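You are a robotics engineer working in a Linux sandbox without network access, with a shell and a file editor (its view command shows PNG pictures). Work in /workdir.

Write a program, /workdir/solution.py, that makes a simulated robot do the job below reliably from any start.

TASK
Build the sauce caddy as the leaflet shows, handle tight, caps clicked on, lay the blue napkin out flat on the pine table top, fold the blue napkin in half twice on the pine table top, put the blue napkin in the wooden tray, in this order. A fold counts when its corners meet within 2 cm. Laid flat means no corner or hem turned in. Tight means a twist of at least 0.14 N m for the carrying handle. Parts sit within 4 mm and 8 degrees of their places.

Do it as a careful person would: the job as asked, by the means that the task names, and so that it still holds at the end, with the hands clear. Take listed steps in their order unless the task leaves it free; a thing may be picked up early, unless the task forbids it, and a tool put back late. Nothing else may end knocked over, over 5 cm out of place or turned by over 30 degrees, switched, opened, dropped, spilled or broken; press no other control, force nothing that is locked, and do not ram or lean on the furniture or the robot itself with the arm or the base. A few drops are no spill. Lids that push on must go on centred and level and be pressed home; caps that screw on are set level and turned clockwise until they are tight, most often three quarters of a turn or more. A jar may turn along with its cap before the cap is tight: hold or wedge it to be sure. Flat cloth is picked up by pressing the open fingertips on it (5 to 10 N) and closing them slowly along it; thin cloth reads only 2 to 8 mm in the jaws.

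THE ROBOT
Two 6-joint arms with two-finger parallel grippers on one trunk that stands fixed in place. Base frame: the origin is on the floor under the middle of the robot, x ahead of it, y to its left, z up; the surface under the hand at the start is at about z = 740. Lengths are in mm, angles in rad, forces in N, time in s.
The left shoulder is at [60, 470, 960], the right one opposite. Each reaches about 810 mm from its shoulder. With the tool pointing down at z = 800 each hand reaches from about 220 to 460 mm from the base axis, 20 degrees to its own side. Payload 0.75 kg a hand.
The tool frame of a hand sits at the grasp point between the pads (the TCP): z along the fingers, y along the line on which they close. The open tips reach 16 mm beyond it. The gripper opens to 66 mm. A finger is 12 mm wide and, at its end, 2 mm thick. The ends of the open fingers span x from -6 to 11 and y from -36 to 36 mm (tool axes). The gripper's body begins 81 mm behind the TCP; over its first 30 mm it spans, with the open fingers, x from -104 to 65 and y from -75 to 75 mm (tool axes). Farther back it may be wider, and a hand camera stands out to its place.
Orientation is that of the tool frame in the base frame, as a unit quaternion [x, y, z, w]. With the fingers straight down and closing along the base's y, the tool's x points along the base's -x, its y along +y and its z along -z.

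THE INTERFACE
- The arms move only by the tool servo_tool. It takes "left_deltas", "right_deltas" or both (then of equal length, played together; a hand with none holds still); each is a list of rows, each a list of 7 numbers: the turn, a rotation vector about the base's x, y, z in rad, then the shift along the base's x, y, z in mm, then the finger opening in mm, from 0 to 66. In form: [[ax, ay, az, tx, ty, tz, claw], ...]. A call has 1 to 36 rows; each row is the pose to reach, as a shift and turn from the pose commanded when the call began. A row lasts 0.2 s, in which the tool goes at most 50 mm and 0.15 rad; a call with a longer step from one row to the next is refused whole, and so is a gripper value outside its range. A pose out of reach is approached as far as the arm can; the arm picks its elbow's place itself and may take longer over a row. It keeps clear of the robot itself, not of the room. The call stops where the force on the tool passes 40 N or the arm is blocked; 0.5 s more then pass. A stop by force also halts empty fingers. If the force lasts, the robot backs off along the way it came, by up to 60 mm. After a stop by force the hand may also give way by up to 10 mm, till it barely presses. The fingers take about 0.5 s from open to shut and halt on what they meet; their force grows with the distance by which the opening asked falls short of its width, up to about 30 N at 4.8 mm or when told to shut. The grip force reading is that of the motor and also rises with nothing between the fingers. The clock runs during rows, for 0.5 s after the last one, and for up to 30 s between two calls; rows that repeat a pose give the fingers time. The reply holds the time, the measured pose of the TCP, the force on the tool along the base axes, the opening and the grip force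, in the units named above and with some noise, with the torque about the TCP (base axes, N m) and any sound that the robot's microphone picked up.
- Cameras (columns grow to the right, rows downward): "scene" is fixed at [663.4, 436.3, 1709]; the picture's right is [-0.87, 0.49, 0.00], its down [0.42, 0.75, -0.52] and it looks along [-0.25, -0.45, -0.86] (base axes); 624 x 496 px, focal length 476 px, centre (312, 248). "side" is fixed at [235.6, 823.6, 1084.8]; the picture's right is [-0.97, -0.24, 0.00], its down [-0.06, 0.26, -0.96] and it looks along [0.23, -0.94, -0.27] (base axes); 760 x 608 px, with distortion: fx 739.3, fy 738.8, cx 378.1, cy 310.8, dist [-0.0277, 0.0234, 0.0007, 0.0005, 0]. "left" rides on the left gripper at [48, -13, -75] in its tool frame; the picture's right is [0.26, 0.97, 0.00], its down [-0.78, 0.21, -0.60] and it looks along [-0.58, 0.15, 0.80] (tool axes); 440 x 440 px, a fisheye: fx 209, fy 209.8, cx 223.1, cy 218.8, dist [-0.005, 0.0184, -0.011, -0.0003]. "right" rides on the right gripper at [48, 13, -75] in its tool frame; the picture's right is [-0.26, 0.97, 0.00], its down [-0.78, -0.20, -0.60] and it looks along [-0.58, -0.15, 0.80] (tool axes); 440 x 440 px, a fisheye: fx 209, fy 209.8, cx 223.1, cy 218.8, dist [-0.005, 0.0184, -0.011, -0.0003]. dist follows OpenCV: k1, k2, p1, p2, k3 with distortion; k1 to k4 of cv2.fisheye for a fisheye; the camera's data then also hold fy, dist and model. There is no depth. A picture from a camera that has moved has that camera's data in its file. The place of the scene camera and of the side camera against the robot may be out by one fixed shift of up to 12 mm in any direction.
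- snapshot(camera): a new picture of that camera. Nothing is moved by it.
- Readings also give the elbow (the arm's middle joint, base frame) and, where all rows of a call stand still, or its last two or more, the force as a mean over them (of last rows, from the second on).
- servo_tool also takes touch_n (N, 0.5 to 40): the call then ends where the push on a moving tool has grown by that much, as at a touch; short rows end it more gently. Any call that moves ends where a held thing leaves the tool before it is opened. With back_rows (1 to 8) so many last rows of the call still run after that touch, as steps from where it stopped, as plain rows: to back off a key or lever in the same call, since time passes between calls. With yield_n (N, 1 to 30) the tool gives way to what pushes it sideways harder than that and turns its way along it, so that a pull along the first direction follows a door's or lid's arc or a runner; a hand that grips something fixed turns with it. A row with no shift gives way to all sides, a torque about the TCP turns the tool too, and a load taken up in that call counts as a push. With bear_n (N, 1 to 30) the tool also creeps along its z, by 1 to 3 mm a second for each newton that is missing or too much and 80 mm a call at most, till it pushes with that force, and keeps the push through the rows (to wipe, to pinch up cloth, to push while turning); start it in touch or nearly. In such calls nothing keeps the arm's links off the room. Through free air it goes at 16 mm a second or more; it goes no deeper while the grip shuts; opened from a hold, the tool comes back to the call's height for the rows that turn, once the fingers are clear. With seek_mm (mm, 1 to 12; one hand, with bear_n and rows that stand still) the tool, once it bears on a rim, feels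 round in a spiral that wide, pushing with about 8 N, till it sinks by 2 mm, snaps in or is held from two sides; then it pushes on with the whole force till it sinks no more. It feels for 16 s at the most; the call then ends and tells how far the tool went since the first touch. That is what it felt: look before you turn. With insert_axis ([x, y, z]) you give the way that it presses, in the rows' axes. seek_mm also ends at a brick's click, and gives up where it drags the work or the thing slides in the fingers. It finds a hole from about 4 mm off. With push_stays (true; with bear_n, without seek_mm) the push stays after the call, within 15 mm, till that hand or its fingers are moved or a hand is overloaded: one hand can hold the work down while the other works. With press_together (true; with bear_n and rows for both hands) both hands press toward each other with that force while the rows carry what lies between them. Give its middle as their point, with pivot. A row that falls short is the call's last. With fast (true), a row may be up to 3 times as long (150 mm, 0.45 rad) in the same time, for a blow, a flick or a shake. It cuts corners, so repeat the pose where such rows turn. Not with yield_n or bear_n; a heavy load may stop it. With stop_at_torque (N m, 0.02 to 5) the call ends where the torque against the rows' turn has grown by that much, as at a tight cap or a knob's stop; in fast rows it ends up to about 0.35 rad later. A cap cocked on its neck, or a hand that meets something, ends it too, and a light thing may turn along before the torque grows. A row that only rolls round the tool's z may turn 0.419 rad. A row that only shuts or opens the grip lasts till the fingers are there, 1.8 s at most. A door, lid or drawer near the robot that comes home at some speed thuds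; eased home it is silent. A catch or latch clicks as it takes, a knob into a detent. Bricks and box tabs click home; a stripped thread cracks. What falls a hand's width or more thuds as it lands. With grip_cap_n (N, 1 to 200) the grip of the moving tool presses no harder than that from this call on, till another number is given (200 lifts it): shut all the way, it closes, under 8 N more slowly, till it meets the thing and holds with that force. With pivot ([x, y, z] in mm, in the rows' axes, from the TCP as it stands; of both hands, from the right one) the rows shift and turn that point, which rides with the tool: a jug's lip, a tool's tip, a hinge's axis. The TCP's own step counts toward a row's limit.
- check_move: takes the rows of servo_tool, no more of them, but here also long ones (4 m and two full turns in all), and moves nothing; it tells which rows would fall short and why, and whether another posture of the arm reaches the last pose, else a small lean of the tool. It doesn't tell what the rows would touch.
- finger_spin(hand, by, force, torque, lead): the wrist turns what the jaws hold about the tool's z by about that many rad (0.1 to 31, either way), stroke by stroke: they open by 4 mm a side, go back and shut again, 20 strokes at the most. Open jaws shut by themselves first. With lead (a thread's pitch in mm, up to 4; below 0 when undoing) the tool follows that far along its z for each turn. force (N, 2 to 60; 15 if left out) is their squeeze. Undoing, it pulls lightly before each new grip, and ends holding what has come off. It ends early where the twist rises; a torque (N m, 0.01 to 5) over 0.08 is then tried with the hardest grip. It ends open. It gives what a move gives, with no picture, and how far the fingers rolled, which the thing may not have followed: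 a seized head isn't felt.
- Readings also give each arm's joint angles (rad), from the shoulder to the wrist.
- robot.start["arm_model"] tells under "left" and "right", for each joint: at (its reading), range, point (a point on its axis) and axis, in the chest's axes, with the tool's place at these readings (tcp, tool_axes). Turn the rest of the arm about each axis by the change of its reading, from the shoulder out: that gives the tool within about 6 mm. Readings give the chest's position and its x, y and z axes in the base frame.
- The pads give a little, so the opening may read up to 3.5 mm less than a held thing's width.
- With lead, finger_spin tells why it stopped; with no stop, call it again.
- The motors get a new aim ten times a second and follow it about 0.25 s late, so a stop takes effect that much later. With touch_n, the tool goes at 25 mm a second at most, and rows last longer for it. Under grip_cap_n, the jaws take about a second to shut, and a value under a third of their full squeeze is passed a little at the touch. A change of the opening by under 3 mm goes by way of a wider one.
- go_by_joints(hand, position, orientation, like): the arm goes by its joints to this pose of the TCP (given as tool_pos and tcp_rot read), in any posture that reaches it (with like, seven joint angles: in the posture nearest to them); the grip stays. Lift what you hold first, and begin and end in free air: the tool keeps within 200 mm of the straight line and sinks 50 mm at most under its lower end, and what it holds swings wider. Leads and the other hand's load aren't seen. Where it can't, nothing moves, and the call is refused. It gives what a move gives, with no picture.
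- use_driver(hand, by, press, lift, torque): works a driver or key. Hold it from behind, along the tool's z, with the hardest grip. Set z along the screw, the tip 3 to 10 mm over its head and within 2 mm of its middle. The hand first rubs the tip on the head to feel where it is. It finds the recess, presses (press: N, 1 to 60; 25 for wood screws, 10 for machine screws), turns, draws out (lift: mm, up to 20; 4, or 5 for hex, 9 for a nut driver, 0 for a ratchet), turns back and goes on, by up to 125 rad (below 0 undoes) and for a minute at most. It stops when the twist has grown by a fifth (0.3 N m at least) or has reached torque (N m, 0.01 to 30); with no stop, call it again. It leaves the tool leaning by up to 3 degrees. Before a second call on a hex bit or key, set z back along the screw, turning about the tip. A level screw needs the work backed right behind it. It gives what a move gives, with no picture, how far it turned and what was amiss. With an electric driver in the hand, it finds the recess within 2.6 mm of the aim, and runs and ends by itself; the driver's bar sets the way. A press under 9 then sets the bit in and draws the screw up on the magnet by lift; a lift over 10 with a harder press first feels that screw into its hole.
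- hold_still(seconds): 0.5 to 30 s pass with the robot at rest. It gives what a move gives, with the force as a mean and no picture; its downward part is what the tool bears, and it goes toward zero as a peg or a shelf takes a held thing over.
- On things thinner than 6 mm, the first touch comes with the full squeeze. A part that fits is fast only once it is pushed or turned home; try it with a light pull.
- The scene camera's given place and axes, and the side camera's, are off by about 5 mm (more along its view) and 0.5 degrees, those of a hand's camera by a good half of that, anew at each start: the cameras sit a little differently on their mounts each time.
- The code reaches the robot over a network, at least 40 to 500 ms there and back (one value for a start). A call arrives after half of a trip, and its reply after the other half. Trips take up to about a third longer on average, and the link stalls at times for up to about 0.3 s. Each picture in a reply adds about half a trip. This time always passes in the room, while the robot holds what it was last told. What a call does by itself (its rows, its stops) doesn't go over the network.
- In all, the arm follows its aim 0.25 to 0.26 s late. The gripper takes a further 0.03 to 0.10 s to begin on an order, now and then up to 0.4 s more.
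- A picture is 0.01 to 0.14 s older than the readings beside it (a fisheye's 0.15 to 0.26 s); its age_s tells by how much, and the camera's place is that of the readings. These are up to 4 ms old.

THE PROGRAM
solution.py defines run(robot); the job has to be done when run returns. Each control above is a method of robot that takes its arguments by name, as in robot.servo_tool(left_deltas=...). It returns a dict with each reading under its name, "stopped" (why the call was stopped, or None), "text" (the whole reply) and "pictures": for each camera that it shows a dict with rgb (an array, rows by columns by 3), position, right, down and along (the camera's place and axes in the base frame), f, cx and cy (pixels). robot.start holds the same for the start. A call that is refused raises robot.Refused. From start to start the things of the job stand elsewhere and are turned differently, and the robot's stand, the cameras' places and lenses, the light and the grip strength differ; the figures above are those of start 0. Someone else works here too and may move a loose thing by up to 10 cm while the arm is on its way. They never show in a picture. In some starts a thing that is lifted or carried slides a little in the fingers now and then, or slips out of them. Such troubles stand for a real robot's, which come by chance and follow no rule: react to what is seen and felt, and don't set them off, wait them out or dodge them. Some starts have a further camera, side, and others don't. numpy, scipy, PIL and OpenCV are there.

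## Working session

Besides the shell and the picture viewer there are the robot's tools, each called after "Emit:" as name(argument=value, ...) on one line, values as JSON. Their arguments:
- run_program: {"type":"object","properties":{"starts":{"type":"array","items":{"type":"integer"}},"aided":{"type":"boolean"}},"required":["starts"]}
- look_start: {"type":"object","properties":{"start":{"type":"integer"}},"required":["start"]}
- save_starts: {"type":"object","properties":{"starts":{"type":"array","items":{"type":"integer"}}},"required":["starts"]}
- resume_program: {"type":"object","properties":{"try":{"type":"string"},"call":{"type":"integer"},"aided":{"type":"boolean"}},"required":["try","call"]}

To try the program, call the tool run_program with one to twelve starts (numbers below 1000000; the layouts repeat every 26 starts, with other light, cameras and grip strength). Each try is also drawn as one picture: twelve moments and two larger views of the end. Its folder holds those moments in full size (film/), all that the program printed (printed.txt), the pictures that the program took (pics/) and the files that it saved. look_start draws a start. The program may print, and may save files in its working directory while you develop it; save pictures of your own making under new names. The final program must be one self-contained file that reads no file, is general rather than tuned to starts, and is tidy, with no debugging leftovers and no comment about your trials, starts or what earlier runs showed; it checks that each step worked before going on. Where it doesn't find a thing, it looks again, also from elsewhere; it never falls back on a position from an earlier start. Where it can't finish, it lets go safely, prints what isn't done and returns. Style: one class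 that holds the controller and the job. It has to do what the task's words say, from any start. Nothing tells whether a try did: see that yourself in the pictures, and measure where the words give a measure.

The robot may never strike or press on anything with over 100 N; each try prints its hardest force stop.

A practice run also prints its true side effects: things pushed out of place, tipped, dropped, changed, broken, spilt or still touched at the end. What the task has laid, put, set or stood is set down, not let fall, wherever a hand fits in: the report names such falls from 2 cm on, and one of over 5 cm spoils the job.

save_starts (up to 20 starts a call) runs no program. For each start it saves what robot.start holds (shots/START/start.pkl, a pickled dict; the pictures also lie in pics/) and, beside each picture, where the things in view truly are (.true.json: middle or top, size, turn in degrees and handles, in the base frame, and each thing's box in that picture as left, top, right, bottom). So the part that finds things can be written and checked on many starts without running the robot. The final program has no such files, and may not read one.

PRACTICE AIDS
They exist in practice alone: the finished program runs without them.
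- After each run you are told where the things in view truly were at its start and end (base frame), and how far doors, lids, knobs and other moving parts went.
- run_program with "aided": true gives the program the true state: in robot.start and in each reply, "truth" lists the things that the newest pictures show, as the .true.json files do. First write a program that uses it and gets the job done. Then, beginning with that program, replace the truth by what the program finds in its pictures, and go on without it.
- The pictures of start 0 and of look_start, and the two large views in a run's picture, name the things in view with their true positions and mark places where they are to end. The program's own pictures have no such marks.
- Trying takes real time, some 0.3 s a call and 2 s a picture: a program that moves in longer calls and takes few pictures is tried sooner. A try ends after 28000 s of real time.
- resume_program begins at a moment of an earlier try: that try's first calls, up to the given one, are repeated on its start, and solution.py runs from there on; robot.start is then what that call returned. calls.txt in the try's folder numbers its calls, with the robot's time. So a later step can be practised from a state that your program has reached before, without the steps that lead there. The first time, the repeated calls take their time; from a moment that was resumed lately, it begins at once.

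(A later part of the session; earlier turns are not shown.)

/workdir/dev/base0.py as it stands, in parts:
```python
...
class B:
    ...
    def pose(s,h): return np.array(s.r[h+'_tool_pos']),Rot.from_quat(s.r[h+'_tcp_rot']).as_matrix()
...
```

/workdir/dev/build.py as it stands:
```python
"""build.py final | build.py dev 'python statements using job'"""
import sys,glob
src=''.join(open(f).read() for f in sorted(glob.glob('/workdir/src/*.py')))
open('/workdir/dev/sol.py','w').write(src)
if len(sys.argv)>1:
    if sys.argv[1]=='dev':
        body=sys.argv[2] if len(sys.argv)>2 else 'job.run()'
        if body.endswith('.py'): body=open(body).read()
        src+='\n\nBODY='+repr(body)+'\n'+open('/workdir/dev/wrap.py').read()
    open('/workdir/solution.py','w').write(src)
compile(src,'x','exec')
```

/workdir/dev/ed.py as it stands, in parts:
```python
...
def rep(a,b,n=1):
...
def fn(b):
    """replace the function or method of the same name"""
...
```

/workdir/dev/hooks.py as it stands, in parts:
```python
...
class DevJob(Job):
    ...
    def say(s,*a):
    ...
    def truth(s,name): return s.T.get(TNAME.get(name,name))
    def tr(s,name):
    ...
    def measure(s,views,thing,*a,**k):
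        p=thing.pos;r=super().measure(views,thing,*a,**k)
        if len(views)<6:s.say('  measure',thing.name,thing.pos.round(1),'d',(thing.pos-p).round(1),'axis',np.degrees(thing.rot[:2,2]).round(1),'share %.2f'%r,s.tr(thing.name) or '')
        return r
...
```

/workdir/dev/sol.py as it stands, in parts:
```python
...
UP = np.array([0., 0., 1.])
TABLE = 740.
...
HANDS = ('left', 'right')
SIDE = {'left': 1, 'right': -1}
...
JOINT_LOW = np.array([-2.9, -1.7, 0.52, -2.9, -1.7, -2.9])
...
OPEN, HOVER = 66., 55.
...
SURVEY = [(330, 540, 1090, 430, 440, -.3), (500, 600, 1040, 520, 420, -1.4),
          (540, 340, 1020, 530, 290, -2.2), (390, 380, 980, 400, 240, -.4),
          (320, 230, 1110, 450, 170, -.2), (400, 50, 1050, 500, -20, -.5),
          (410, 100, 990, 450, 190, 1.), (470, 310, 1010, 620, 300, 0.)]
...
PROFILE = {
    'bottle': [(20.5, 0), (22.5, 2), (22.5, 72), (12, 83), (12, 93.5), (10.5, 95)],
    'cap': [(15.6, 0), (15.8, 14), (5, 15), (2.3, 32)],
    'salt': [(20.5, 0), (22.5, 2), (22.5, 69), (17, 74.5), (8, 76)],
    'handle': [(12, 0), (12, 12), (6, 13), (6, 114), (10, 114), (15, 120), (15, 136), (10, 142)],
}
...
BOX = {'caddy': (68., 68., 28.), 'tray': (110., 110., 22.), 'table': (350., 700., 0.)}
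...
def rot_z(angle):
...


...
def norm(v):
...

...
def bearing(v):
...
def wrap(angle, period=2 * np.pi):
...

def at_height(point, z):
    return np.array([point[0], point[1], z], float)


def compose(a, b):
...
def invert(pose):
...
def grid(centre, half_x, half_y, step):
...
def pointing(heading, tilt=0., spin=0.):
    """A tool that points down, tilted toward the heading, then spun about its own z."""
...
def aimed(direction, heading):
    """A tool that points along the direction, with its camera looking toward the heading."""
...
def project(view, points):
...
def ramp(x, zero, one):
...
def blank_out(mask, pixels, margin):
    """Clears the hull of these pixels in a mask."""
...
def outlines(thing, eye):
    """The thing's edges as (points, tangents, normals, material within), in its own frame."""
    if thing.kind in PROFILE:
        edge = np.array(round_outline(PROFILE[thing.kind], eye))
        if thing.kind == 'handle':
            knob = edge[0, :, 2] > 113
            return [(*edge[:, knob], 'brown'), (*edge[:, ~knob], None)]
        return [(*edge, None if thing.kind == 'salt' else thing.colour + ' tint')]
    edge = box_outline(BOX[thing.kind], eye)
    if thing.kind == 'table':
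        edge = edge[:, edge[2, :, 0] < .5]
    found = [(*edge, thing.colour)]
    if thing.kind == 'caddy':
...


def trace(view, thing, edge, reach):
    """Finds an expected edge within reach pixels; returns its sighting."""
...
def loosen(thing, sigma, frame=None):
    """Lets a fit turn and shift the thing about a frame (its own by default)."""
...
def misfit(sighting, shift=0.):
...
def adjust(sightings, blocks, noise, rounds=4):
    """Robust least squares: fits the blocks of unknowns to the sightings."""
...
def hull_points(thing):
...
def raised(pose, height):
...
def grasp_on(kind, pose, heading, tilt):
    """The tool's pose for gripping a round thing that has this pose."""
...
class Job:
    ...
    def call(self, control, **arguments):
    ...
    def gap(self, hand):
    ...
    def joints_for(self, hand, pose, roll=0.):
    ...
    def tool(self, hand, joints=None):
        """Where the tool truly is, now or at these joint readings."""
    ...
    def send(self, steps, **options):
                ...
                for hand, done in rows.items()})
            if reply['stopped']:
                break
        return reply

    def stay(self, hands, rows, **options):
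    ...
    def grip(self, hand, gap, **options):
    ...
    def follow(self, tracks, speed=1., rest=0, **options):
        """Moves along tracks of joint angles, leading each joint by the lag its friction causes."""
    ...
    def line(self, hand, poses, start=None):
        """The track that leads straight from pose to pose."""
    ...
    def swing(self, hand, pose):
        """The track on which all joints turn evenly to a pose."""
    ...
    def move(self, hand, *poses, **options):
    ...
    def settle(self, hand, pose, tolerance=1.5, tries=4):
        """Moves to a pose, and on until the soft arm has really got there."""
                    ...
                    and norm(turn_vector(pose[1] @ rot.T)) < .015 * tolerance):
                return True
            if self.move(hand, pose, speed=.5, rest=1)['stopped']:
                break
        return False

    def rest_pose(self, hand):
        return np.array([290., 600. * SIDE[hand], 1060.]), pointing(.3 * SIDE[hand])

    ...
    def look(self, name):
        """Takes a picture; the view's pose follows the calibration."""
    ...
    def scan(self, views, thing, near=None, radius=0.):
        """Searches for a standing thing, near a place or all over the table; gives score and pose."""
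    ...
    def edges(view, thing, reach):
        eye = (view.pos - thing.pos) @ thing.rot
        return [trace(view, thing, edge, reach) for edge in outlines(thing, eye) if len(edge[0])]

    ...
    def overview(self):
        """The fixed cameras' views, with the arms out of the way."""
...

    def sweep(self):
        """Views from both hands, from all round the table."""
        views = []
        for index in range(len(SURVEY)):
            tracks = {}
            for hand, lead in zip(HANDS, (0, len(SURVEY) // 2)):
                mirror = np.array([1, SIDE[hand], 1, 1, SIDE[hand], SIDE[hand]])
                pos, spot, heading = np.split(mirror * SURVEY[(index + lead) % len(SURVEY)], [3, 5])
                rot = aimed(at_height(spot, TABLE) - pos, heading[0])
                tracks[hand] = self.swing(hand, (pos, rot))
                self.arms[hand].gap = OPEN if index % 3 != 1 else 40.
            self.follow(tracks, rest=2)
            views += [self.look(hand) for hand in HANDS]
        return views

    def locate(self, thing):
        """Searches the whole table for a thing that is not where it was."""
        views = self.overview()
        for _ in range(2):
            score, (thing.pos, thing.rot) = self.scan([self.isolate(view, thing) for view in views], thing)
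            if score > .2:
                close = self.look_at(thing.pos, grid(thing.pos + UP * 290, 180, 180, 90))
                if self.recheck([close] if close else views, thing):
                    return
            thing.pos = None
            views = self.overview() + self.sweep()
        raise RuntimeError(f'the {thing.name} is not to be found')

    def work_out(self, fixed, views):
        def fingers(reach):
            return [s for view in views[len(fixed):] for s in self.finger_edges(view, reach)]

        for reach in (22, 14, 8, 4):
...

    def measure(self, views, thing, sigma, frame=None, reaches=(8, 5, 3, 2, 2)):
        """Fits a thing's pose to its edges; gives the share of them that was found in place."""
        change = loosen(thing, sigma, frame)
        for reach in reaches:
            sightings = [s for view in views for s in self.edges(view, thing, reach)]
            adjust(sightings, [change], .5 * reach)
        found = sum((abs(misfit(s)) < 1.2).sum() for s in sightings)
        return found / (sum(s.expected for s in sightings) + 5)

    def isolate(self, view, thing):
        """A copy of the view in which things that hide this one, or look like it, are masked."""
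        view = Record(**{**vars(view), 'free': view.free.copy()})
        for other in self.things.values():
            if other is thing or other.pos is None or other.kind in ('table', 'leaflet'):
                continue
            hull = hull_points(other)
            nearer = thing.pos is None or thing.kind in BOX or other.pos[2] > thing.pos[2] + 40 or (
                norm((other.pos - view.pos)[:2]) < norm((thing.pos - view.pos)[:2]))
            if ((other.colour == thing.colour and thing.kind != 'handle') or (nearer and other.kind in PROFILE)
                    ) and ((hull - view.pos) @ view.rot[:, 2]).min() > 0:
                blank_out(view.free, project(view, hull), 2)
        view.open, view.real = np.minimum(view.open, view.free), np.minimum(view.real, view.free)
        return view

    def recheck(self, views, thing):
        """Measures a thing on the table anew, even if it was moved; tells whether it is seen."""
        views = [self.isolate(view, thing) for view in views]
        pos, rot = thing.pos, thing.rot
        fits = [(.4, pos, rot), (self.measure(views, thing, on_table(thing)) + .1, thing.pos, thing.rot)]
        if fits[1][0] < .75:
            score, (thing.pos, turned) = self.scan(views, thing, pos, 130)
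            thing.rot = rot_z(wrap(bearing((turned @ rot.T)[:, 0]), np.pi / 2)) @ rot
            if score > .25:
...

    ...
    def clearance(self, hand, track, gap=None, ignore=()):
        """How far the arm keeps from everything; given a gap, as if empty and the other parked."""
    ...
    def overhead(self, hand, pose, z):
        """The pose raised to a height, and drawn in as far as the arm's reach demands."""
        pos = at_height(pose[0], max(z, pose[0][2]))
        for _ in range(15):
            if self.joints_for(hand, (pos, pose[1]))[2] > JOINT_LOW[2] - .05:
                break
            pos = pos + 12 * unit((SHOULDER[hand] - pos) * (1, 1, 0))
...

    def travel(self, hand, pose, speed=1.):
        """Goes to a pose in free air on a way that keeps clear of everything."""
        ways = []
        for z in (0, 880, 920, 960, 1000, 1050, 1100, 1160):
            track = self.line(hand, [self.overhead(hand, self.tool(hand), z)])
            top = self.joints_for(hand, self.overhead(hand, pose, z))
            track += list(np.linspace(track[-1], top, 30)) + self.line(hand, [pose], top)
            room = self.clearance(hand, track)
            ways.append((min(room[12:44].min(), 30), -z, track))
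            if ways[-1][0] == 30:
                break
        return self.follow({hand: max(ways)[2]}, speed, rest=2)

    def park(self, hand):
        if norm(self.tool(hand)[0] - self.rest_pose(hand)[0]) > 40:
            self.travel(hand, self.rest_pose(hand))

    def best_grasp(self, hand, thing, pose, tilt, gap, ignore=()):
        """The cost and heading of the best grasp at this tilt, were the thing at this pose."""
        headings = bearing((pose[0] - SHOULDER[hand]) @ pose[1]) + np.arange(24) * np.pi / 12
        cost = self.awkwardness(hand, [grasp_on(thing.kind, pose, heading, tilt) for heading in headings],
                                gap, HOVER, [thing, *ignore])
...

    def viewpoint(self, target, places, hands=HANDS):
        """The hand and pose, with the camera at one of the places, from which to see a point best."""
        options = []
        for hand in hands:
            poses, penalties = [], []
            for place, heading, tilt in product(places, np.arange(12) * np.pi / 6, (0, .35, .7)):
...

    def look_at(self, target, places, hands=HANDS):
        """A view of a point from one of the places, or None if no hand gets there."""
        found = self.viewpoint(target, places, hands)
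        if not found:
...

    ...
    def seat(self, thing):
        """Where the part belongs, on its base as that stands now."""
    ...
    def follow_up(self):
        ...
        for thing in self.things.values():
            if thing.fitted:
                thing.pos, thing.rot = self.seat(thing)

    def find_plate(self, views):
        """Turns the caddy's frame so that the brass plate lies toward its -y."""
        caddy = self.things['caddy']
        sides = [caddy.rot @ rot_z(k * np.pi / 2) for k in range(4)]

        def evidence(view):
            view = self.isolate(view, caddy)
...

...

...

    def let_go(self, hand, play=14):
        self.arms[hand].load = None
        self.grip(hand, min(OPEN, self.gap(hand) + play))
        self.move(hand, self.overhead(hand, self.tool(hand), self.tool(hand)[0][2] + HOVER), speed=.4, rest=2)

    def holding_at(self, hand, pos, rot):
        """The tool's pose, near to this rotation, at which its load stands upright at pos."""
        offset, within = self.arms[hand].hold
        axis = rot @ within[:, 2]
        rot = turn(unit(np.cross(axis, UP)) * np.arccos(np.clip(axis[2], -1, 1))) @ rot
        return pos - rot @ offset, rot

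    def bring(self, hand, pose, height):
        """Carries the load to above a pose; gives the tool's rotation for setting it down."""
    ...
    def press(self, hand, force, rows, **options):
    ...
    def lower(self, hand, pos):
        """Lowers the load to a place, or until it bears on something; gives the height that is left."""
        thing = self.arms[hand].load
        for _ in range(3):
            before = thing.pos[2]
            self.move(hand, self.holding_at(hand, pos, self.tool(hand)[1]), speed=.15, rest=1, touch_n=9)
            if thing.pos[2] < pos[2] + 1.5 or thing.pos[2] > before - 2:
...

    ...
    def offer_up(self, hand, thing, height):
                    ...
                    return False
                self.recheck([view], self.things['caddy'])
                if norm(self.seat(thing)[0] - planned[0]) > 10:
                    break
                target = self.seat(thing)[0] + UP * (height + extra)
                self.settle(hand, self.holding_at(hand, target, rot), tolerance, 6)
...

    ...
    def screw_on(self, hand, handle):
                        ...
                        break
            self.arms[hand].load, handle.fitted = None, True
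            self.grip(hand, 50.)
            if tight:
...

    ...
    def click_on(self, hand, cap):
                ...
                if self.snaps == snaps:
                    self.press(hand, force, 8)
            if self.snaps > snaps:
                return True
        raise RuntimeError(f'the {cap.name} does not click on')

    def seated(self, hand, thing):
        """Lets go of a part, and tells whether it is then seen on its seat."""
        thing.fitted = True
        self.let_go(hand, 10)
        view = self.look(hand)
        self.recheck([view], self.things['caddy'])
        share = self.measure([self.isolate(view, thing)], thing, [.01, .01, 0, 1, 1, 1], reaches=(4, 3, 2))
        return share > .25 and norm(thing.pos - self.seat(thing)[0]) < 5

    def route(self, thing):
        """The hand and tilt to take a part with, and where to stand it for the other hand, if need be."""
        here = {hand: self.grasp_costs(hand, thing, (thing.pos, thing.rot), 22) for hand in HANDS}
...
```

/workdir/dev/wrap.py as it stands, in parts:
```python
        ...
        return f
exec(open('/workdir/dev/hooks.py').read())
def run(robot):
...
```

```bash
cd /workdir/dev && python3 - <<'E'
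from ed import *
rep('''            if reply['stopped']:
                break
        return reply
''','''            if reply['stopped'] or 'out of reach' in reply['text']:
                return {**reply, 'stopped': reply['stopped'] or 'out of reach'}
        return reply
''')
rep('''        for _ in range(15):
            if self.joints_for(hand, (pos, pose[1]))[2] > JOINT_LOW[2] - .05:
''','''        least_bend = JOINT_LOW[2] - .05 + .4 * ramp(pos[2] - pose[0][2], 60, 120)
        for _ in range(20):
            if self.joints_for(hand, (pos, pose[1]))[2] > least_bend:
''')
fn('''
    def travel(self, hand, pose, speed=1.):
        for _ in range(4):
            self.follow({hand: self.way_to(hand, pose)}, speed, rest=2)
            if norm(self.tool(hand)[0] - pose[0]) < 30:
                return
        raise RuntimeError(f'the {hand} arm does not get to where it is sent')

    def way_to(self, hand, pose):
        """A track to a pose in free air that keeps clear of everything."""
        ways = []
        for z in (0, 880, 920, 960, 1000, 1050, 1100, 1160):
            track = self.line(hand, [self.overhead(hand, self.tool(hand), z)])
            top = self.joints_for(hand, self.overhead(hand, pose, z))
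            track += list(np.linspace(track[-1], top, 30)) + self.line(hand, [pose], top)
            room = self.clearance(hand, track)
            ways.append((min(room[12:44].min(), 30), -z, track))
            if ways[-1][0] == 30:
                break
        return max(ways)[2]
''')
fn('''
    def let_go(self, hand, play=14):
        """Opens the fingers till they are free, and lifts the hand off."""
        self.arms[hand].load = None
        for _ in range(3):
            self.grip(hand, min(OPEN, self.gap(hand) + play))
            if self.reading[hand + '_gripper_force'] < 2:
                break
        clear = self.overhead(hand, self.tool(hand), self.tool(hand)[0][2] + HOVER)
        if self.move(hand, clear, speed=.4, rest=2)['stopped']:
            self.move(hand, clear, speed=.4, rest=2)
''')
rep('''                    self.press(hand, force, 8)
''','''                    self.press(hand, force, 8)
            self.press(hand, 1, 8)
''')
rep('''            self.arms[hand].load, handle.fitted = None, True
''','''            self.press(hand, 1, 6)
            self.arms[hand].load, handle.fitted = None, True
''')
rep('''                self.recheck([view], self.things['caddy'])
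                if norm(self.seat(thing)[0] - planned[0]) > 10:
                    break
''','''                if not self.recheck([view], caddy) and extra:
                    self.locate(caddy)
                    if norm(self.seat(thing)[0] - planned[0]) < 10:
                        self.bring(hand, planned, height + 25)
                if norm(self.seat(thing)[0] - planned[0]) >= 10:
                    break
''')
rep('''        for _ in range(3):
            planned = self.seat(thing)
''','''        caddy = self.things['caddy']
        for _ in range(4):
            planned = self.seat(thing)
''')
rep('''            else:
                break
        return True
''','''            else:
                return True
        raise RuntimeError('the caddy does not stay in its place')
''')
fn('''
    def sweep(self):
        """Views from the empty hands, from all round the table."""
        views = []
        for index in range(len(SURVEY)):
            tracks = {}
            for hand in self.empty_hands():
                mirror = np.array([1, SIDE[hand], 1, 1, SIDE[hand], SIDE[hand]])
                station = SURVEY[index if hand == 'left' else index - len(SURVEY) // 2]
                pos, spot, heading = np.split(mirror * station, [3, 5])
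                tracks[hand] = self.swing(hand, (pos, aimed(at_height(spot, TABLE) - pos, heading[0])))
                self.arms[hand].gap = OPEN if index % 3 != 1 else 40.
            self.follow(tracks, rest=2)
            views += [self.look(hand) for hand in tracks]
        return views
''')
rep('''    def rest_pose(self''','''    def empty_hands(self):
        return [hand for hand in HANDS if self.arms[hand].gap > 0]

    def rest_pose(self''')
fn('''
    def locate(self, thing):
        """Searches the whole table for a thing that is not where it was."""
        views, rot = self.overview(), thing.rot if thing.kind in BOX else np.eye(3)
        for again in (True, False):
            thing.pos = None
            score, (thing.pos, turned) = self.scan([self.isolate(view, thing) for view in views], thing)
            thing.rot = least_turned(turned, rot)
            if score > .2:
                close = self.look_at(thing.pos, grid(thing.pos + UP * 290, 180, 180, 90))
                if self.recheck([close] if close else views, thing):
                    return
            if again:
                views = self.overview() + self.sweep()
        thing.pos = None
        raise RuntimeError(f'the {thing.name} is not to be found')
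''')
rep("            thing.pos = None\n            score, (thing.pos, turned)","            score, (thing.pos, turned)")
rep("rot_z(wrap(bearing((turned @ rot.T)[:, 0]), np.pi / 2)) @ rot","least_turned(turned, rot)")
rep('''def at_height(''','''def least_turned(rot, former):
    """Of the four rotations in which a square looks the same, the nearest to the former one."""
    return rot_z(wrap(bearing((rot @ former.T)[:, 0]), np.pi / 2)) @ former


def at_height(''')
rep("    def viewpoint(self, target, places, hands=HANDS):","    def viewpoint(self, target, places):")
rep("        for hand in hands:\n            poses, penalties","        for hand in self.empty_hands():\n            poses, penalties")
rep("    def look_at(self, target, places, hands=HANDS):","    def look_at(self, target, places):")
rep("self.viewpoint(target, places, hands)","self.viewpoint(target, places)")
E
python3 build.py dev 'job.survey();job.build_caddy()'
```

```text
(no output)
```

Emit:
run_program(starts=[0,1,20,23], aided=true)

```text
start 0: the program ran to its end; ended at 590 s after 289 calls; force stops 0; side effects: none; picture: runs/018_start0/film.png
truly, at the start (base frame, mm): sauce caddy middle [406.0, 265.0, 760.0], turned -23.0 degrees; red squeeze bottle middle [547.0, 212.0, 787.0], turned -126.0 degrees; yellow squeeze bottle middle [523.0, 109.0, 787.0], turned 123.0 degrees; green squeeze bottle middle [616.0, 304.0, 787.0], turned 75.0 degrees; salt shaker middle [754.0, -396.0, 778.0], turned 108.0 degrees; carrying handle middle [587.0, -167.0, 811.0], turned 38.0 degrees; red nozzle cap middle [348.0, -31.0, 756.0], turned 163.0 degrees; yellow nozzle cap middle [612.0, -5.0, 756.0], turned -83.0 degrees; green nozzle cap middle [533.0, 290.0,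 756.0], turned 134.0 degrees; blue napkin middle [478.0, -108.0, 759.0], its own corners [[446.0, -89.0, 741.0], [471.0, -203.0, 743.0], [496.0, -9.0, 759.0], [458.0, -22.0, 740.0]], 22% lying open; pine table top top [590.0, -100.0, 740.0], turned 90.0 degrees; tray top [413.0, -430.0, 745.0], turned -114.0 degrees; wooden tray middle [413.0, -430.0, 751.0], turned -114.0 degrees
truly, at the end (base frame, mm): sauce caddy middle [405.0, 267.0, 760.0], turned -22.0 degrees; red squeeze bottle middle [385.0, 313.0, 795.0], turned -169.0 degrees; yellow squeeze bottle middle [451.0, 286.0, 795.0], turned 16.0 degrees; green squeeze bottle middle [357.0, 247.0, 795.0], turned 114.0 degrees; salt shaker middle [424.0, 220.0, 786.0], turned -66.0 degrees; carrying handle middle [405.0, 267.0, 839.0], turned 94.0 degrees; red nozzle cap middle [348.0, -31.0, 756.0], turned 163.0 degrees; yellow nozzle cap middle [451.0, 286.0, 848.0], turned 158.0 degrees; green nozzle cap middle [357.0, 247.0, 848.0], turned 11.0 degrees; blue napkin middle [478.0, -108.0, 759.0], its own corners [[446.0, -89.0, 741.0], [471.0, -203.0, 743.0], [496.0, -9.0, 759.0], [458.0, -22.0, 740.0]], 22% lying open; pine table top top [590.0, -100.0, 740.0], turned 90.0 degrees; tray top [413.0, -430.0, 745.0], turned -114.0 degrees; wooden tray middle [413.0, -430.0, 751.0], turned -114.0 degrees; leaflet middle [781.0, 0.0, 873.0], turned -101.0 degrees
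RuntimeError: no hand can get at the yellow cap

start 1: the program ran to its end; ended at 759 s after 326 calls; force stops 0; side effects: none; picture: runs/018_start1/film.png
truly, at the start (base frame, mm): sauce caddy middle [386.0, 11.0, 760.0], turned -73.0 degrees; red squeeze bottle middle [558.0, -99.0, 787.0], turned 172.0 degrees; yellow squeeze bottle middle [595.0, 194.0, 787.0], turned -64.0 degrees; green squeeze bottle middle [623.0, -55.0, 787.0], turned -3.0 degrees; salt shaker middle [706.0, -372.0, 778.0], turned 85.0 degrees; carrying handle middle [342.0, -283.0, 811.0], turned -174.0 degrees; red nozzle cap middle [577.0, 118.0, 756.0], turned -17.0 degrees; yellow nozzle cap middle [445.0, 231.0, 756.0], turned 87.0 degrees; green nozzle cap middle [301.0, -149.0, 756.0], turned 174.0 degrees; blue napkin middle [463.0, -177.0, 760.0], its own corners [[438.0, -135.0, 741.0], [445.0, -256.0, 741.0], [529.0, -243.0, 742.0], [494.0, -64.0, 743.0]], 27% lying open; pine table top top [590.0, -200.0, 740.0], turned 90.0 degrees; tray top [406.0, -464.0, 745.0], turned -87.0 degrees; wooden tray middle [406.0, -464.0, 751.0], turned -87.0 degrees
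truly, at the end (base frame, mm): sauce caddy middle [393.0, 6.0, 760.0], turned -77.0 degrees; red squeeze bottle middle [419.0, 50.0, 795.0], turned 137.0 degrees; yellow squeeze bottle middle [437.0, -22.0, 795.0], turned -35.0 degrees; green squeeze bottle middle [350.0, 32.0, 795.0], turned -46.0 degrees; salt shaker middle [367.0, -37.0, 786.0], turned 160.0 degrees; carrying handle middle [393.0, 6.0, 839.0], turned 107.0 degrees; red nozzle cap middle [419.0, 50.0, 848.0], turned -93.0 degrees; yellow nozzle cap middle [437.0, -22.0, 848.0], turned 28.0 degrees; green nozzle cap middle [350.0, 32.0, 848.0], turned -144.0 degrees; blue napkin middle [464.0, -177.0, 760.0], its own corners [[438.0, -135.0, 741.0], [445.0, -255.0, 741.0], [527.0, -245.0, 741.0], [494.0, -64.0, 742.0]], 28% lying open; pine table top top [590.0, -200.0, 740.0], turned 90.0 degrees; tray top [406.0, -464.0, 745.0], turned -87.0 degrees; wooden tray middle [406.0, -464.0, 751.0], turned -87.0 degrees; leaflet middle [804.0, -78.0, 873.0], turned -92.0 degrees

start 20: the program ran to its end; ended at 628 s after 315 calls; force stops 0; side effects: none; picture: runs/018_start20/film.png
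truly, at the start (base frame, mm): sauce caddy middle [339.0, 420.0, 760.0], turned -105.0 degrees; red squeeze bottle middle [486.0, 490.0, 787.0], turned -92.0 degrees; yellow squeeze bottle middle [332.0, 267.0, 787.0], turned 39.0 degrees; green squeeze bottle middle [320.0, 561.0, 787.0], turned 34.0 degrees; salt shaker middle [678.0, -213.0, 778.0], turned -81.0 degrees; carrying handle middle [686.0, 12.0, 811.0], turned 149.0 degrees; red nozzle cap middle [548.0, 367.0, 756.0], turned 171.0 degrees; yellow nozzle cap middle [501.0, 174.0, 756.0], turned -64.0 degrees; green nozzle cap middle [583.0, 263.0, 756.0], turned 128.0 degrees; blue napkin middle [383.0, 47.0, 770.0], its own corners [[385.0, 62.0, 741.0], [402.0, -56.0, 750.0], [362.0, 97.0, 783.0], [408.0, 145.0, 741.0]], 15% lying open; pine table top top [540.0, 100.0, 740.0], turned 90.0 degrees; tray top [420.0, -124.0, 745.0], turned -78.0 degrees; wooden tray middle [420.0, -124.0, 751.0], turned -78.0 degrees; leaflet middle [732.0, 272.0, 873.0], turned -90.0 degrees
truly, at the end (base frame, mm): sauce caddy middle [335.0, 421.0, 760.0], turned -105.0 degrees; red squeeze bottle middle [378.0, 445.0, 795.0], turned 110.0 degrees; yellow squeeze bottle middle [359.0, 376.0, 795.0], turned -168.0 degrees; green squeeze bottle middle [309.0, 464.0, 795.0], turned -64.0 degrees; salt shaker middle [291.0, 396.0, 786.0], turned 30.0 degrees; carrying handle middle [335.0, 421.0, 839.0], turned 160.0 degrees; red nozzle cap middle [378.0, 445.0, 848.0], turned 29.0 degrees; yellow nozzle cap middle [359.0, 376.0, 848.0], turned 87.0 degrees; green nozzle cap middle [309.0, 464.0, 848.0], turned 73.0 degrees; blue napkin middle [383.0, 47.0, 770.0], its own corners [[385.0, 62.0, 741.0], [402.0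, -56.0, 750.0], [362.0, 97.0, 783.0], [408.0, 145.0, 741.0]], 15% lying open; pine table top top [540.0, 100.0, 740.0], turned 90.0 degrees; tray top [420.0, -124.0, 745.0], turned -78.0 degrees; leaflet middle [732.0, 272.0, 873.0], turned -90.0 degrees; wooden tray middle [420.0, -124.0, 751.0], turned -78.0 degrees
RuntimeError: the red cap is not to be found

start 23: the program ran to its end; ended at 622 s after 281 calls; force stops 0; side effects: none; picture: runs/018_start23/film.png
truly, at the start (base frame, mm): sauce caddy middle [380.0, 206.0, 760.0], turned 80.0 degrees; red squeeze bottle middle [603.0, 260.0, 787.0], turned 83.0 degrees; yellow squeeze bottle middle [603.0, 471.0, 787.0], turned 20.0 degrees; green squeeze bottle middle [639.0, 47.0, 787.0], turned 168.0 degrees; salt shaker middle [583.0, -181.0, 778.0], turned 166.0 degrees; carrying handle middle [558.0, -63.0, 811.0], turned -144.0 degrees; red nozzle cap middle [514.0, 250.0, 756.0], turned -19.0 degrees; yellow nozzle cap middle [522.0, 185.0, 756.0], turned -25.0 degrees; green nozzle cap middle [573.0, 374.0, 756.0], turned 77.0 degrees; blue napkin middle [449.0, 5.0, 765.0], its own corners [[428.0, 31.0, 743.0], [430.0, -77.0, 743.0], [414.0, -26.0, 785.0], [458.0, 117.0, 741.0]], 20% lying open; pine table top top [590.0, 0.0, 740.0], turned 90.0 degrees; tray top [450.0, -473.0, 745.0], turned 173.0 degrees
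truly, at the end (base frame, mm): sauce caddy middle [379.0, 208.0, 760.0], turned 81.0 degrees; red squeeze bottle middle [337.0, 179.0, 795.0], turned 133.0 degrees; yellow squeeze bottle middle [348.0, 249.0, 795.0], turned -34.0 degrees; green squeeze bottle middle [408.0, 167.0, 795.0], turned -76.0 degrees; salt shaker middle [419.0, 238.0, 786.0], turned 69.0 degrees; carrying handle middle [379.0, 208.0, 839.0], turned -108.0 degrees; red nozzle cap middle [337.0, 179.0, 848.0], turned -25.0 degrees; yellow nozzle cap middle [348.0, 249.0, 848.0], turned -32.0 degrees; green nozzle cap middle [408.0, 167.0, 848.0], turned -149.0 degrees; blue napkin middle [449.0, 5.0, 765.0], its own corners [[428.0, 31.0, 743.0], [430.0, -77.0, 743.0], [414.0, -26.0, 785.0], [458.0, 117.0, 741.0]], 20% lying open; pine table top top [590.0, 0.0, 740.0], turned 90.0 degrees; tray top [450.0, -473.0, 745.0], turned 173.0 degrees; wooden tray middle [450.0, -473.0, 751.0], turned 173.0 degrees
```

```bash
cd /workdir && for s in 0 20; do dev/lg 18 $s | grep -B5 'seated False'; done; for s in 0 1 20 23; do echo == $s; dev/lg 18 $s | grep -B1 '= seated' | grep measure | sed -E 's/.*measure ([a-z ]*) \[.* d (\[[^]]*\]).*share ([0-9.]*).*/\1 \2 \3;/' | tr '\n' ' '; echo; dev/lg 18 $s | grep '= lower' | awk '{printf "%s ",$5}'; echo; dev/lg 18 $s | grep -e '<' -e False | grep -v -e touch -e snap; done
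```

```text
246 t515 press (18, 8) {} moved [1.4 -0.5 -2.4] F [0.5, 0.4, 20.1] gap 30.3 load-seat [2.5 -1.1 -0.2]
247 t517 press (1, 8) {} moved [-0.5 0.1 0.6] F [3.5, -2.1, 2.5] gap 30.3 load-seat [1.9 -1. 0.4]
247 t517 > seated (left,yellow cap)
250 t520 measure caddy [401.8 265.2 740.] d [-0.2 0. 0.] share 0.49 [T [405, 267] z[740, 780] tilt 0 yaw -22]
250 t520 measure yellow cap [447. 288.5 831.6] d [-0.1 0.3 -0.4] axis [-0. 0.1] share 0.09 [T [451, 286] z[832, 864] tilt 0 yaw 158]
250 t520 = seated False
283 t581 press (1, 8) {} moved [-2.5 -1. 0.4] F [-0.6, 0.4, -1.3] gap 30.7 load-seat [6.9 1.8 0.5]
283 t581 > seated (left,red cap)
286 t585 measure caddy [335.3 420. 740.] d [-0.8 -0.4 -0.] share 0.27 [T [335, 421] z[740, 780] tilt 0 yaw -105]
286 t585 measure caddy [351.9 401.7 740.] d [-4.2 1.3 -0.] share 0.14 [T [335, 421] z[740, 780] tilt 0 yaw -105]
286 t585 measure red cap [382.1 442.1 831.7] d [-0. 0. 0.] share 0.12 [T [378, 445] z[832, 864] tilt 0 yaw 29]
286 t585 = seated False
== 0
handle [1.1 -0.3 0.2] 0.59; salt [-0.6 0.5 0.1] 0.81; green bottle [-0.3 0.5 0.8] 0.88; yellow bottle [0.2 -1.9 0.6] 0.84; red bottle [0.7 -0.8 0.7] 0.92; green cap [-1.1 1. -0.2] 0.68; yellow cap [-0.1 0.3 -0.4] 0.09; 
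2.50 2.26 2.59 1.13 0.92 0.07 0.48 -0.46 0.18 
104 t260 < {'bear_n': 14, 'stop_at_torque': 0.24} STOP ['row 31 (left hand): the torque grew by the amount asked']
250 t520 = seated False
289 t590 = pick False
 File "<string>", line 1, in <module>
 File "<string>", line 58, in f
 File "<string>", line 58, in f
== 1
handle [0.3 -0.2 0.2] 0.58; salt [1.2 1.1 0.8] 0.74; green bottle [-0.3 0.1 0.2] 0.71; yellow bottle [1.1 -0.5 0.3] 0.67; red bottle [-0.4 -0.6 1.2] 0.88; green cap [0.2 2. -0.7] 0.63; yellow cap [-0.1 -0.7 -0.7] 0.76; red cap [-0.5 -0.1 0.1] 0.68; 
3.70 1.74 2.28 0.99 1.36 0.80 1.16 0.74 0.50 0.28 0.25 -0.27 
109 t310 < {'bear_n': 14, 'stop_at_torque': 0.24} STOP ['row 30 (left hand): the torque grew by the amount asked']
== 20
handle [0.6 -0. 0.2] 0.61; salt [0.2 1.3 0.5] 0.81; green bottle [-0.4 -0.5 0.5] 0.87; yellow bottle [-0.9 0.5 0.8] 0.89; red bottle [-1.1 0.5 0.5] 0.86; green cap [-0.5 0.4 -0.6] 0.71; yellow cap [-0.4 0.1 0.2] 0.70; red cap [-0. 0. 0.] 0.12; 
0.39 1.54 2.48 0.90 0.55 0.45 0.79 -0.37 -0.49 6.96 7.58 
43 t94 < {} ["left hand out of reach, approached as far as the arm can: row 15 (row 15: the arm can't take that pose from this posture; short by 14.0 mm and 0.017 r"]
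114 t274 < {'bear_n': 14, 'stop_at_torque': 0.24} STOP ['row 31 (left hand): the torque grew by the amount asked']
286 t585 = seated False
 File "<string>", line 1, in <module>
 File "<string>", line 58, in f
 File "<string>", line 58, in f
== 23
handle [0.9 -0.4 -0.] 0.57; salt [-1.1 -0.2 0.] 0.84; green bottle [-0.9 0.3 0.4] 0.72; yellow bottle [-0.5 -1. 0.7] 0.86; red bottle [0.7 0.3 0.7] 0.87; green cap [-0.8 0.9 0.6] 0.48; yellow cap [-0.6 0.1 -0.3] 0.41; red cap [0.5 0.5 0.] 0.35; 
0.94 1.88 1.78 0.96 1.20 0.92 0.64 0.45 0.82 1.11 
115 t314 < {'bear_n': 14, 'stop_at_torque': 0.24} STOP ['row 29 (left hand): the torque grew by the amount asked']
170 t426 < {} ['left hand out of reach, approached as far as the arm can: row 28 (row 28: joint 5 at its end (1 is at the shoulder); short by 6.0 mm and 0.052 rad)']
```

```bash
cd /workdir && dev/lg 18 20 262 282; ls runs/018_start20/pics | grep -E '^2[678].*png' | tr '\n' ' '
```

```text
263 t540 measure red cap [382. 442.7 884.9] d [-0.1 -0.1 -0.] axis [4.6 0.9] share 0.73 [T [381, 443] z[883, 919] tilt 5 yaw 28]
263 t540 measure red cap [381.9 442.7 884.9] d [-0.1 -0.1 0.] axis [5. 1.1] share 0.78 [T [381, 443] z[883, 919] tilt 5 yaw 28]
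263 t540 measure caddy [336.7 420.8 740.] d [0.2 0.1 0.] share 0.52 [T [335, 421] z[740, 780] tilt 0 yaw -105]
263 t540 measure caddy [354.7 404. 740.] d [0.7 0.8 0.] share 0.10 [T [335, 421] z[740, 780] tilt 0 yaw -105]
264 t542 settle 1 [0.1 0.4 1.6] [0. -0.1 -0.2]
265 t542 measure red cap [380.1 444.7 856.2] d [-0. -0. 0.] axis [-0.1 0.1] share 0.54 [T [378, 445] z[856, 889] tilt 0 yaw 28]
265 t542 measure red cap [380.1 444.7 856.1] d [-0.1 -0.1 -0.1] axis [-0.1 0.1] share 0.54 [T [378, 445] z[856, 889] tilt 0 yaw 28]
265 t542 measure caddy [335.1 420. 740.] d [-1.6 -0.9 -0.] share 0.59 [T [335, 421] z[740, 780] tilt 0 yaw -105]
265 t542 measure caddy [367.6 412.6 740.] d [-6.6 -3.2 -0.] share 0.08 [T [335, 421] z[740, 780] tilt 0 yaw -105]
269 t547 settle 4 [0.2 -0.4 -1.6] [-0.3 0.2 -0.]
269 t547 > lower (left,[380.2, 443.5, 834])
270 t548 < {'touch_n': 9} STOP ["row 4 (left hand): touch
271 t550 < {'touch_n': 9} STOP ["row 4 (left hand): touch
271 t550 = lower 6.96
273 t553 measure red cap [381.4 443.6 876.6] d [-0.1 -0. 0.1] axis [-1.2 1.5] share 0.59 [T [379, 444] z[875, 910] tilt 4 yaw 28]
273 t553 measure red cap [381.6 443.7 876.3] d [0.1 0.1 -0.3] axis [-3.4 0.3] share 0.60 [T [379, 444] z[875, 910] tilt 4 yaw 28]
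273 t553 measure caddy [335.6 420.2 740.] d [0.5 0.2 0.] share 0.49 [T [335, 421] z[740, 780] tilt 0 yaw -105]
273 t553 measure caddy [366.9 403.7 740.] d [4.3 8.8 0.] share 0.11 [T [335, 421] z[740, 780] tilt 0 yaw -105]
274 t554 settle 1 [-0. -0.4 0.6] [-0.1 -0.2 -0.]
275 t554 measure red cap [380.4 442. 855.4] d [0.1 0.1 -0.3] axis [-0.5 1.3] share 0.51 [T [378, 442] z[855, 889] tilt 4 yaw 28]
275 t554 measure red cap [380.6 442.1 855.5] d [0.3 0.2 -0.2] axis [-3.1 -0.3] share 0.54 [T [378, 442] z[855, 889] tilt 4 yaw 28]
275 t554 measure caddy [336.2 420.4 740.] d [0.6 0.3 0.] share 0.35 [T [335, 421] z[740, 780] tilt 0 yaw -105]
275 t554 measure caddy [358.9 403.8 740.] d [-11.7 3.6 -0.] share 0.07 [T [335, 421] z[740, 780] tilt 0 yaw -105]
278 t558 settle 3 [0.7 0.3 0.2] [-0.1 -0.2 -0.1]
278 t558 > lower (left,[382.1, 442.1, 833.7])
279 t560 < {'touch_n': 9} STOP ["row 4 (left hand): touch
280 t561 < {'touch_n': 9} STOP ["row 4 (left hand): touch
280 t561 = lower 7.58
281 t577 < {'bear_n': 4, 'seek_mm': 5} STOP ['the left tool went since the first touch: [7.5, 1.3, -7.4]', 'row 8 (left hand): it sank and bears again, or is held from two sides']
281 t577 press (4, 8) {'seek_mm': 5} moved [7.3 1.1 -7.] F [-0.6, -0.2, 3.9] gap 30.6 load-seat [7.6 0.6 2.6]
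282 t579 < {'bear_n': 18} ['heard: snap']
282 t579 press (18, 8) {} moved [1.8 2.2 -2.4] F [-6, 3.1, 18.9] gap 30.7 load-seat [9.6 2.8 0.1]
 File "solution.py", line 1442, in run
 try: exec(BODY,{**globals(),'job':job})
 ~~~~^^^^^^^^^^^^^^^^^^^^^^^^^^^^^^
 File "<string>", line 1, in <module>
 File "solution.py", line 1418, in build_caddy
 self.fit(self.things[colour + ' cap'], self.click_on)
 ~~~~~~~~^^^^^^^^^^^^^^^^^^^^^^^^^^^^^^^^^^^^^^^^^^^^^
 File "<string>", line 58, in f
 File "solution.py", line 1401, in fit
 self.locate(thing)
 ~~~~~~~~~~~^^^^^^^
 File "<string>", line 58, in f
 File "solution.py", line 923, in locate
 raise RuntimeError(f'the {thing.name} is not to be found')
RuntimeError: the red cap is not to be found

260_left.png 267_left.png 269_left.png 271_left.png 277_left.png 280_left.png 282_left.png 289_left.png 
```

```bash
cd /workdir/dev && python3 - <<'E'
from ed import *
fn('''
    def measure(self, views, thing, sigma, frame=None, reaches=(8, 5, 3, 2, 2)):
        """Fits a thing, with all that is fitted to it, to its edges; gives the share found in place."""
        change, parts = loosen(thing, sigma, frame), {thing.name: thing}
        for part in self.things.values():
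            if part.fitted and part.base.name in parts:
                parts[part.name] = part
                part.unknowns = [change]
                part.pose = lambda part=part: compose(part.base.pose(), (part.offset, np.eye(3)))
                part.pos, part.rot = part.pose()
        sights = [(self.isolate(view, part), part) for view, part in product(views, parts.values())]
        for reach in reaches:
            sightings = [s for view, part in sights for s in self.edges(view, part, reach)]
            adjust(sightings, [change], .5 * reach)
        found = sum((abs(misfit(s)) < 1.2).sum() for s in sightings)
        return found / (sum(s.expected for s in sightings) + 5)
''')
rep('''        return [trace(view, thing, edge, reach) for edge in outlines(thing, eye) if len(edge[0])]''','''        return [trace(view, thing, edge, reach) for edge in outlines(thing, eye) if len(edge[0])]''')
rep('''        if thing.kind == 'handle':
            knob =''','''        if thing.fitted:
            edge = edge[:, edge[0, :, 2] + thing.pos[2] > TABLE + BOX['caddy'][2] + 2]
        if thing.kind == 'handle':
            knob =''')
fn('''
    def isolate(self, view, thing):
        """A copy of the view in which things that hide this one, or look like it, are masked."""
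        view = Record(**{**vars(view), 'free': view.free.copy()})
        for other in self.things.values():
            if other is thing or other.pos is None or other.kind in ('table', 'leaflet'):
                continue
            hull = hull_points(other)
            alike = other.colour == thing.colour and thing.kind != 'handle'
            hides = other.kind in PROFILE and (
                thing.pos is None or thing.kind not in PROFILE or other.pos[2] > thing.pos[2] + 60
                or (hull[:, 2].max() > thing.pos[2]
                    and norm((other.pos - view.pos)[:2]) < norm((thing.pos - view.pos)[:2])))
            if (alike or hides) and ((hull - view.pos) @ view.rot[:, 2]).min() > 0:
                blank_out(view.free, project(view, hull), 2)
        view.open, view.real = np.minimum(view.open, view.free), np.minimum(view.real, view.free)
        return view
''')
rep('''        views = [self.isolate(view, thing) for view in views]
        pos, rot = thing.pos''','''        pos, rot = thing.pos''')
rep("self.scan(views, thing, pos, 130)","self.scan([self.isolate(view, thing) for view in views],\n                                                   thing, pos, 130)")
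rep("if fits[1][0] < .75:","if fits[1][0] < .6:\n            thing.pos = None")
fn('''
    def seated(self, hand, thing):
        """Lets go of a part, and tells whether it is then seen on its seat; a cap was heard to be."""
        thing.fitted = True
        self.let_go(hand, 10)
        view = self.look(hand)
        self.recheck([view], self.things['caddy'])
        return thing.kind == 'cap' or (
            self.measure([view], thing, [.01, .01, 0, 1, 1, 1], reaches=(4, 3, 2)) > .25
            and norm(thing.pos - self.seat(thing)[0]) < 4)
''')
s=open('hooks.py').read()
s=s.replace("        if len(views)<6:s.say('  measure'","        if len(views)<6 and not(len(a)>2 and a[2][0]==5):s.say('  measure'")
open('hooks.py','w').write(s)
E
python3 build.py; tail -2 ../runs/018_start{1,23,20}/calls.txt
```

```text
tail: option used in invalid context -- 2
```

View /workdir/runs/018_start23/film.png

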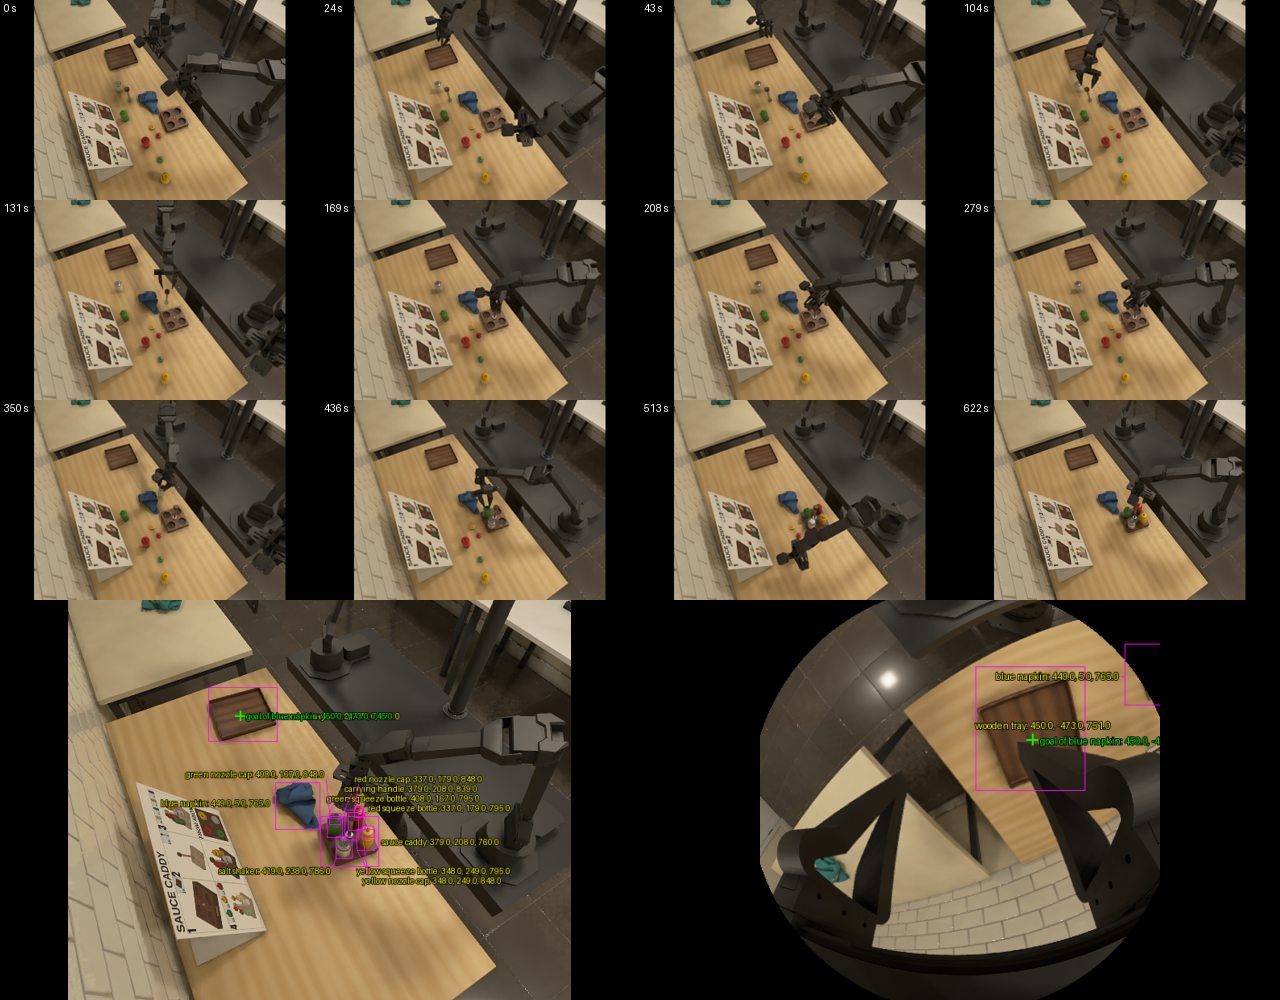

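```bash
cd /workdir/dev && cat > cx.py <<'E'
# cloth experiment helpers, exec'd in the dev wrapper
def nap(tag='',cams=('scene',)):
    vs=[job.look(c) for c in cams if c in job.cameras];t=job.truth('blue napkin')
    job.say('NAP',tag,np.array(t['own_corners']).astype(int).tolist(),t.get('lies_open'),t.get('top_z'),'gaps',job.gap('left'),job.gap('right'))
    return np.array(t['own_corners'],float)
def rows(gaps,**k):
    r=job.call('servo_tool',**k,**{h+'_deltas':[[0]*6+[float(x)] for x in g] for h,g in gaps.items()})
    for h,g in gaps.items():job.arms[h].gap=float(g[-1])
    return r
def tip(p,rot,z=None):
    c=min([np.array([-1.5,0,16]),np.array([9,0,16])],key=lambda c:(rot@c)[2]) if abs(rot[2,0])>.05 else np.array([3.7,0,16])
    return at_height(p,p[2] if z is None else TABLE+z)-rot@c,rot
def pinch(h,p,rot,w=36,z=4,force=6,go=True):
    job.arms[h].gap=w
    if go:job.travel(h,tip(p,rot,z+45))
    job.settle(h,tip(p,rot,z+8),2.)
    job.move(h,tip(p,rot,-1),speed=.15,touch_n=8)
    job.press(h,force,6)
    a=job.tool(h)[0]
    rows({h:list(np.linspace(w,0,int(w/4)+1))+[0,0,0]},bear_n=force,insert_axis=[0,0,-1])
    job.say('pinch',h,(a-tip(p,rot,0)[0]).round(1),(job.tool(h)[0]-tip(p,rot,0)[0]).round(1),job.gap(h))
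def both(ways,speed=.5,**k):
    return job.follow({h:job.line(h,w) for h,w in ways.items()},speed,**k)
E
sed -i "s/try: exec(BODY,/try: exec(open('\/workdir\/dev\/cx.py').read()+BODY,/" wrap.py
cat > t.py <<'E'
#resume 018_start23 281
h='left';c=job.things['caddy'];H=job.things['handle']
g=lambda:grasp_on('handle',(H.pos,np.eye(3)),-.5,0)
job.arms[h].gap=55
job.travel(h,raised(g(),50));job.recheck([job.look(h)],c);job.settle(h,g());job.grip(h,0.)
job.say(job.reading['left_ft_force'])
job.arms[h].load,job.arms[h].hold=c,compose(invert(job.tool(h)),(c.pos,c.rot))
job.move(h,raised(job.tool(h),22),speed=.3,rest=3);job.look('scene');job.say(job.reading['left_ft_force'],job.tr('caddy'),c.pos)
R=job.tool(h)[1];P=np.array([400,600,TABLE])
job.move(h,job.holding_at(h,P+UP*15,R),speed=.5,rest=2);job.look('scene');job.say(job.reading['left_ft_force'],job.tr('caddy'),c.pos)
job.settle(h,job.holding_at(h,P+UP*8,R),3.);job.lower(h,P);job.let_go(h,20);job.recheck([job.look(h)],c)
job.park(h)
C=nap('heap')
for h in HANDS:
    job.arms[h].gap=OPEN;job.travel(h,(np.array([400,110*SIDE[h],920]),pointing(-.8*SIDE[h],.25)));job.look(h)
E
python3 build.py dev t.py
```

```text
(no output)
```

Emit:
resume_program(try="018_start23", call=281, aided=true)

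```text
start 23: the program ran to its end; ended at 665 s after 22 calls; force stops 0; side effects: none; picture: runs/019_start23/film.png
truly, at the start (base frame, mm): sauce caddy middle [380.0, 206.0, 760.0], turned 80.0 degrees; red squeeze bottle middle [603.0, 260.0, 787.0], turned 83.0 degrees; yellow squeeze bottle middle [603.0, 471.0, 787.0], turned 20.0 degrees; green squeeze bottle middle [639.0, 47.0, 787.0], turned 168.0 degrees; salt shaker middle [583.0, -181.0, 778.0], turned 166.0 degrees; carrying handle middle [558.0, -63.0, 811.0], turned -144.0 degrees; red nozzle cap middle [514.0, 250.0, 756.0], turned -19.0 degrees; yellow nozzle cap middle [522.0, 185.0, 756.0], turned -25.0 degrees; green nozzle cap middle [573.0, 374.0, 756.0], turned 77.0 degrees; blue napkin middle [449.0, 5.0, 765.0], its own corners [[428.0, 31.0, 743.0], [430.0, -77.0, 743.0], [414.0, -26.0, 785.0], [458.0, 117.0, 741.0]], 20% lying open; pine table top top [590.0, 0.0, 740.0], turned 90.0 degrees; tray top [450.0, -473.0, 745.0], turned 173.0 degrees
truly, at the end (base frame, mm): sauce caddy middle [398.0, 600.0, 760.0], turned 81.0 degrees; red squeeze bottle middle [357.0, 571.0, 795.0], turned 133.0 degrees; yellow squeeze bottle middle [367.0, 641.0, 795.0], turned -34.0 degrees; green squeeze bottle middle [427.0, 560.0, 795.0], turned -74.0 degrees; salt shaker middle [438.0, 631.0, 786.0], turned 70.0 degrees; carrying handle middle [398.0, 600.0, 839.0], turned -108.0 degrees; red nozzle cap middle [357.0, 571.0, 848.0], turned -24.0 degrees; yellow nozzle cap middle [367.0, 641.0, 848.0], turned -31.0 degrees; green nozzle cap middle [427.0, 560.0, 848.0], turned -148.0 degrees; blue napkin middle [449.0, 5.0, 765.0], its own corners [[428.0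, 31.0, 743.0], [430.0, -77.0, 743.0], [414.0, -26.0, 785.0], [458.0, 117.0, 741.0]], 20% lying open; pine table top top [590.0, 0.0, 740.0], turned 90.0 degrees; tray top [450.0, -473.0, 745.0], turned 173.0 degrees; wooden tray middle [450.0, -473.0, 751.0], turned 173.0 degrees; leaflet middle [800.0, 112.0, 873.0], turned -93.0 degrees
```

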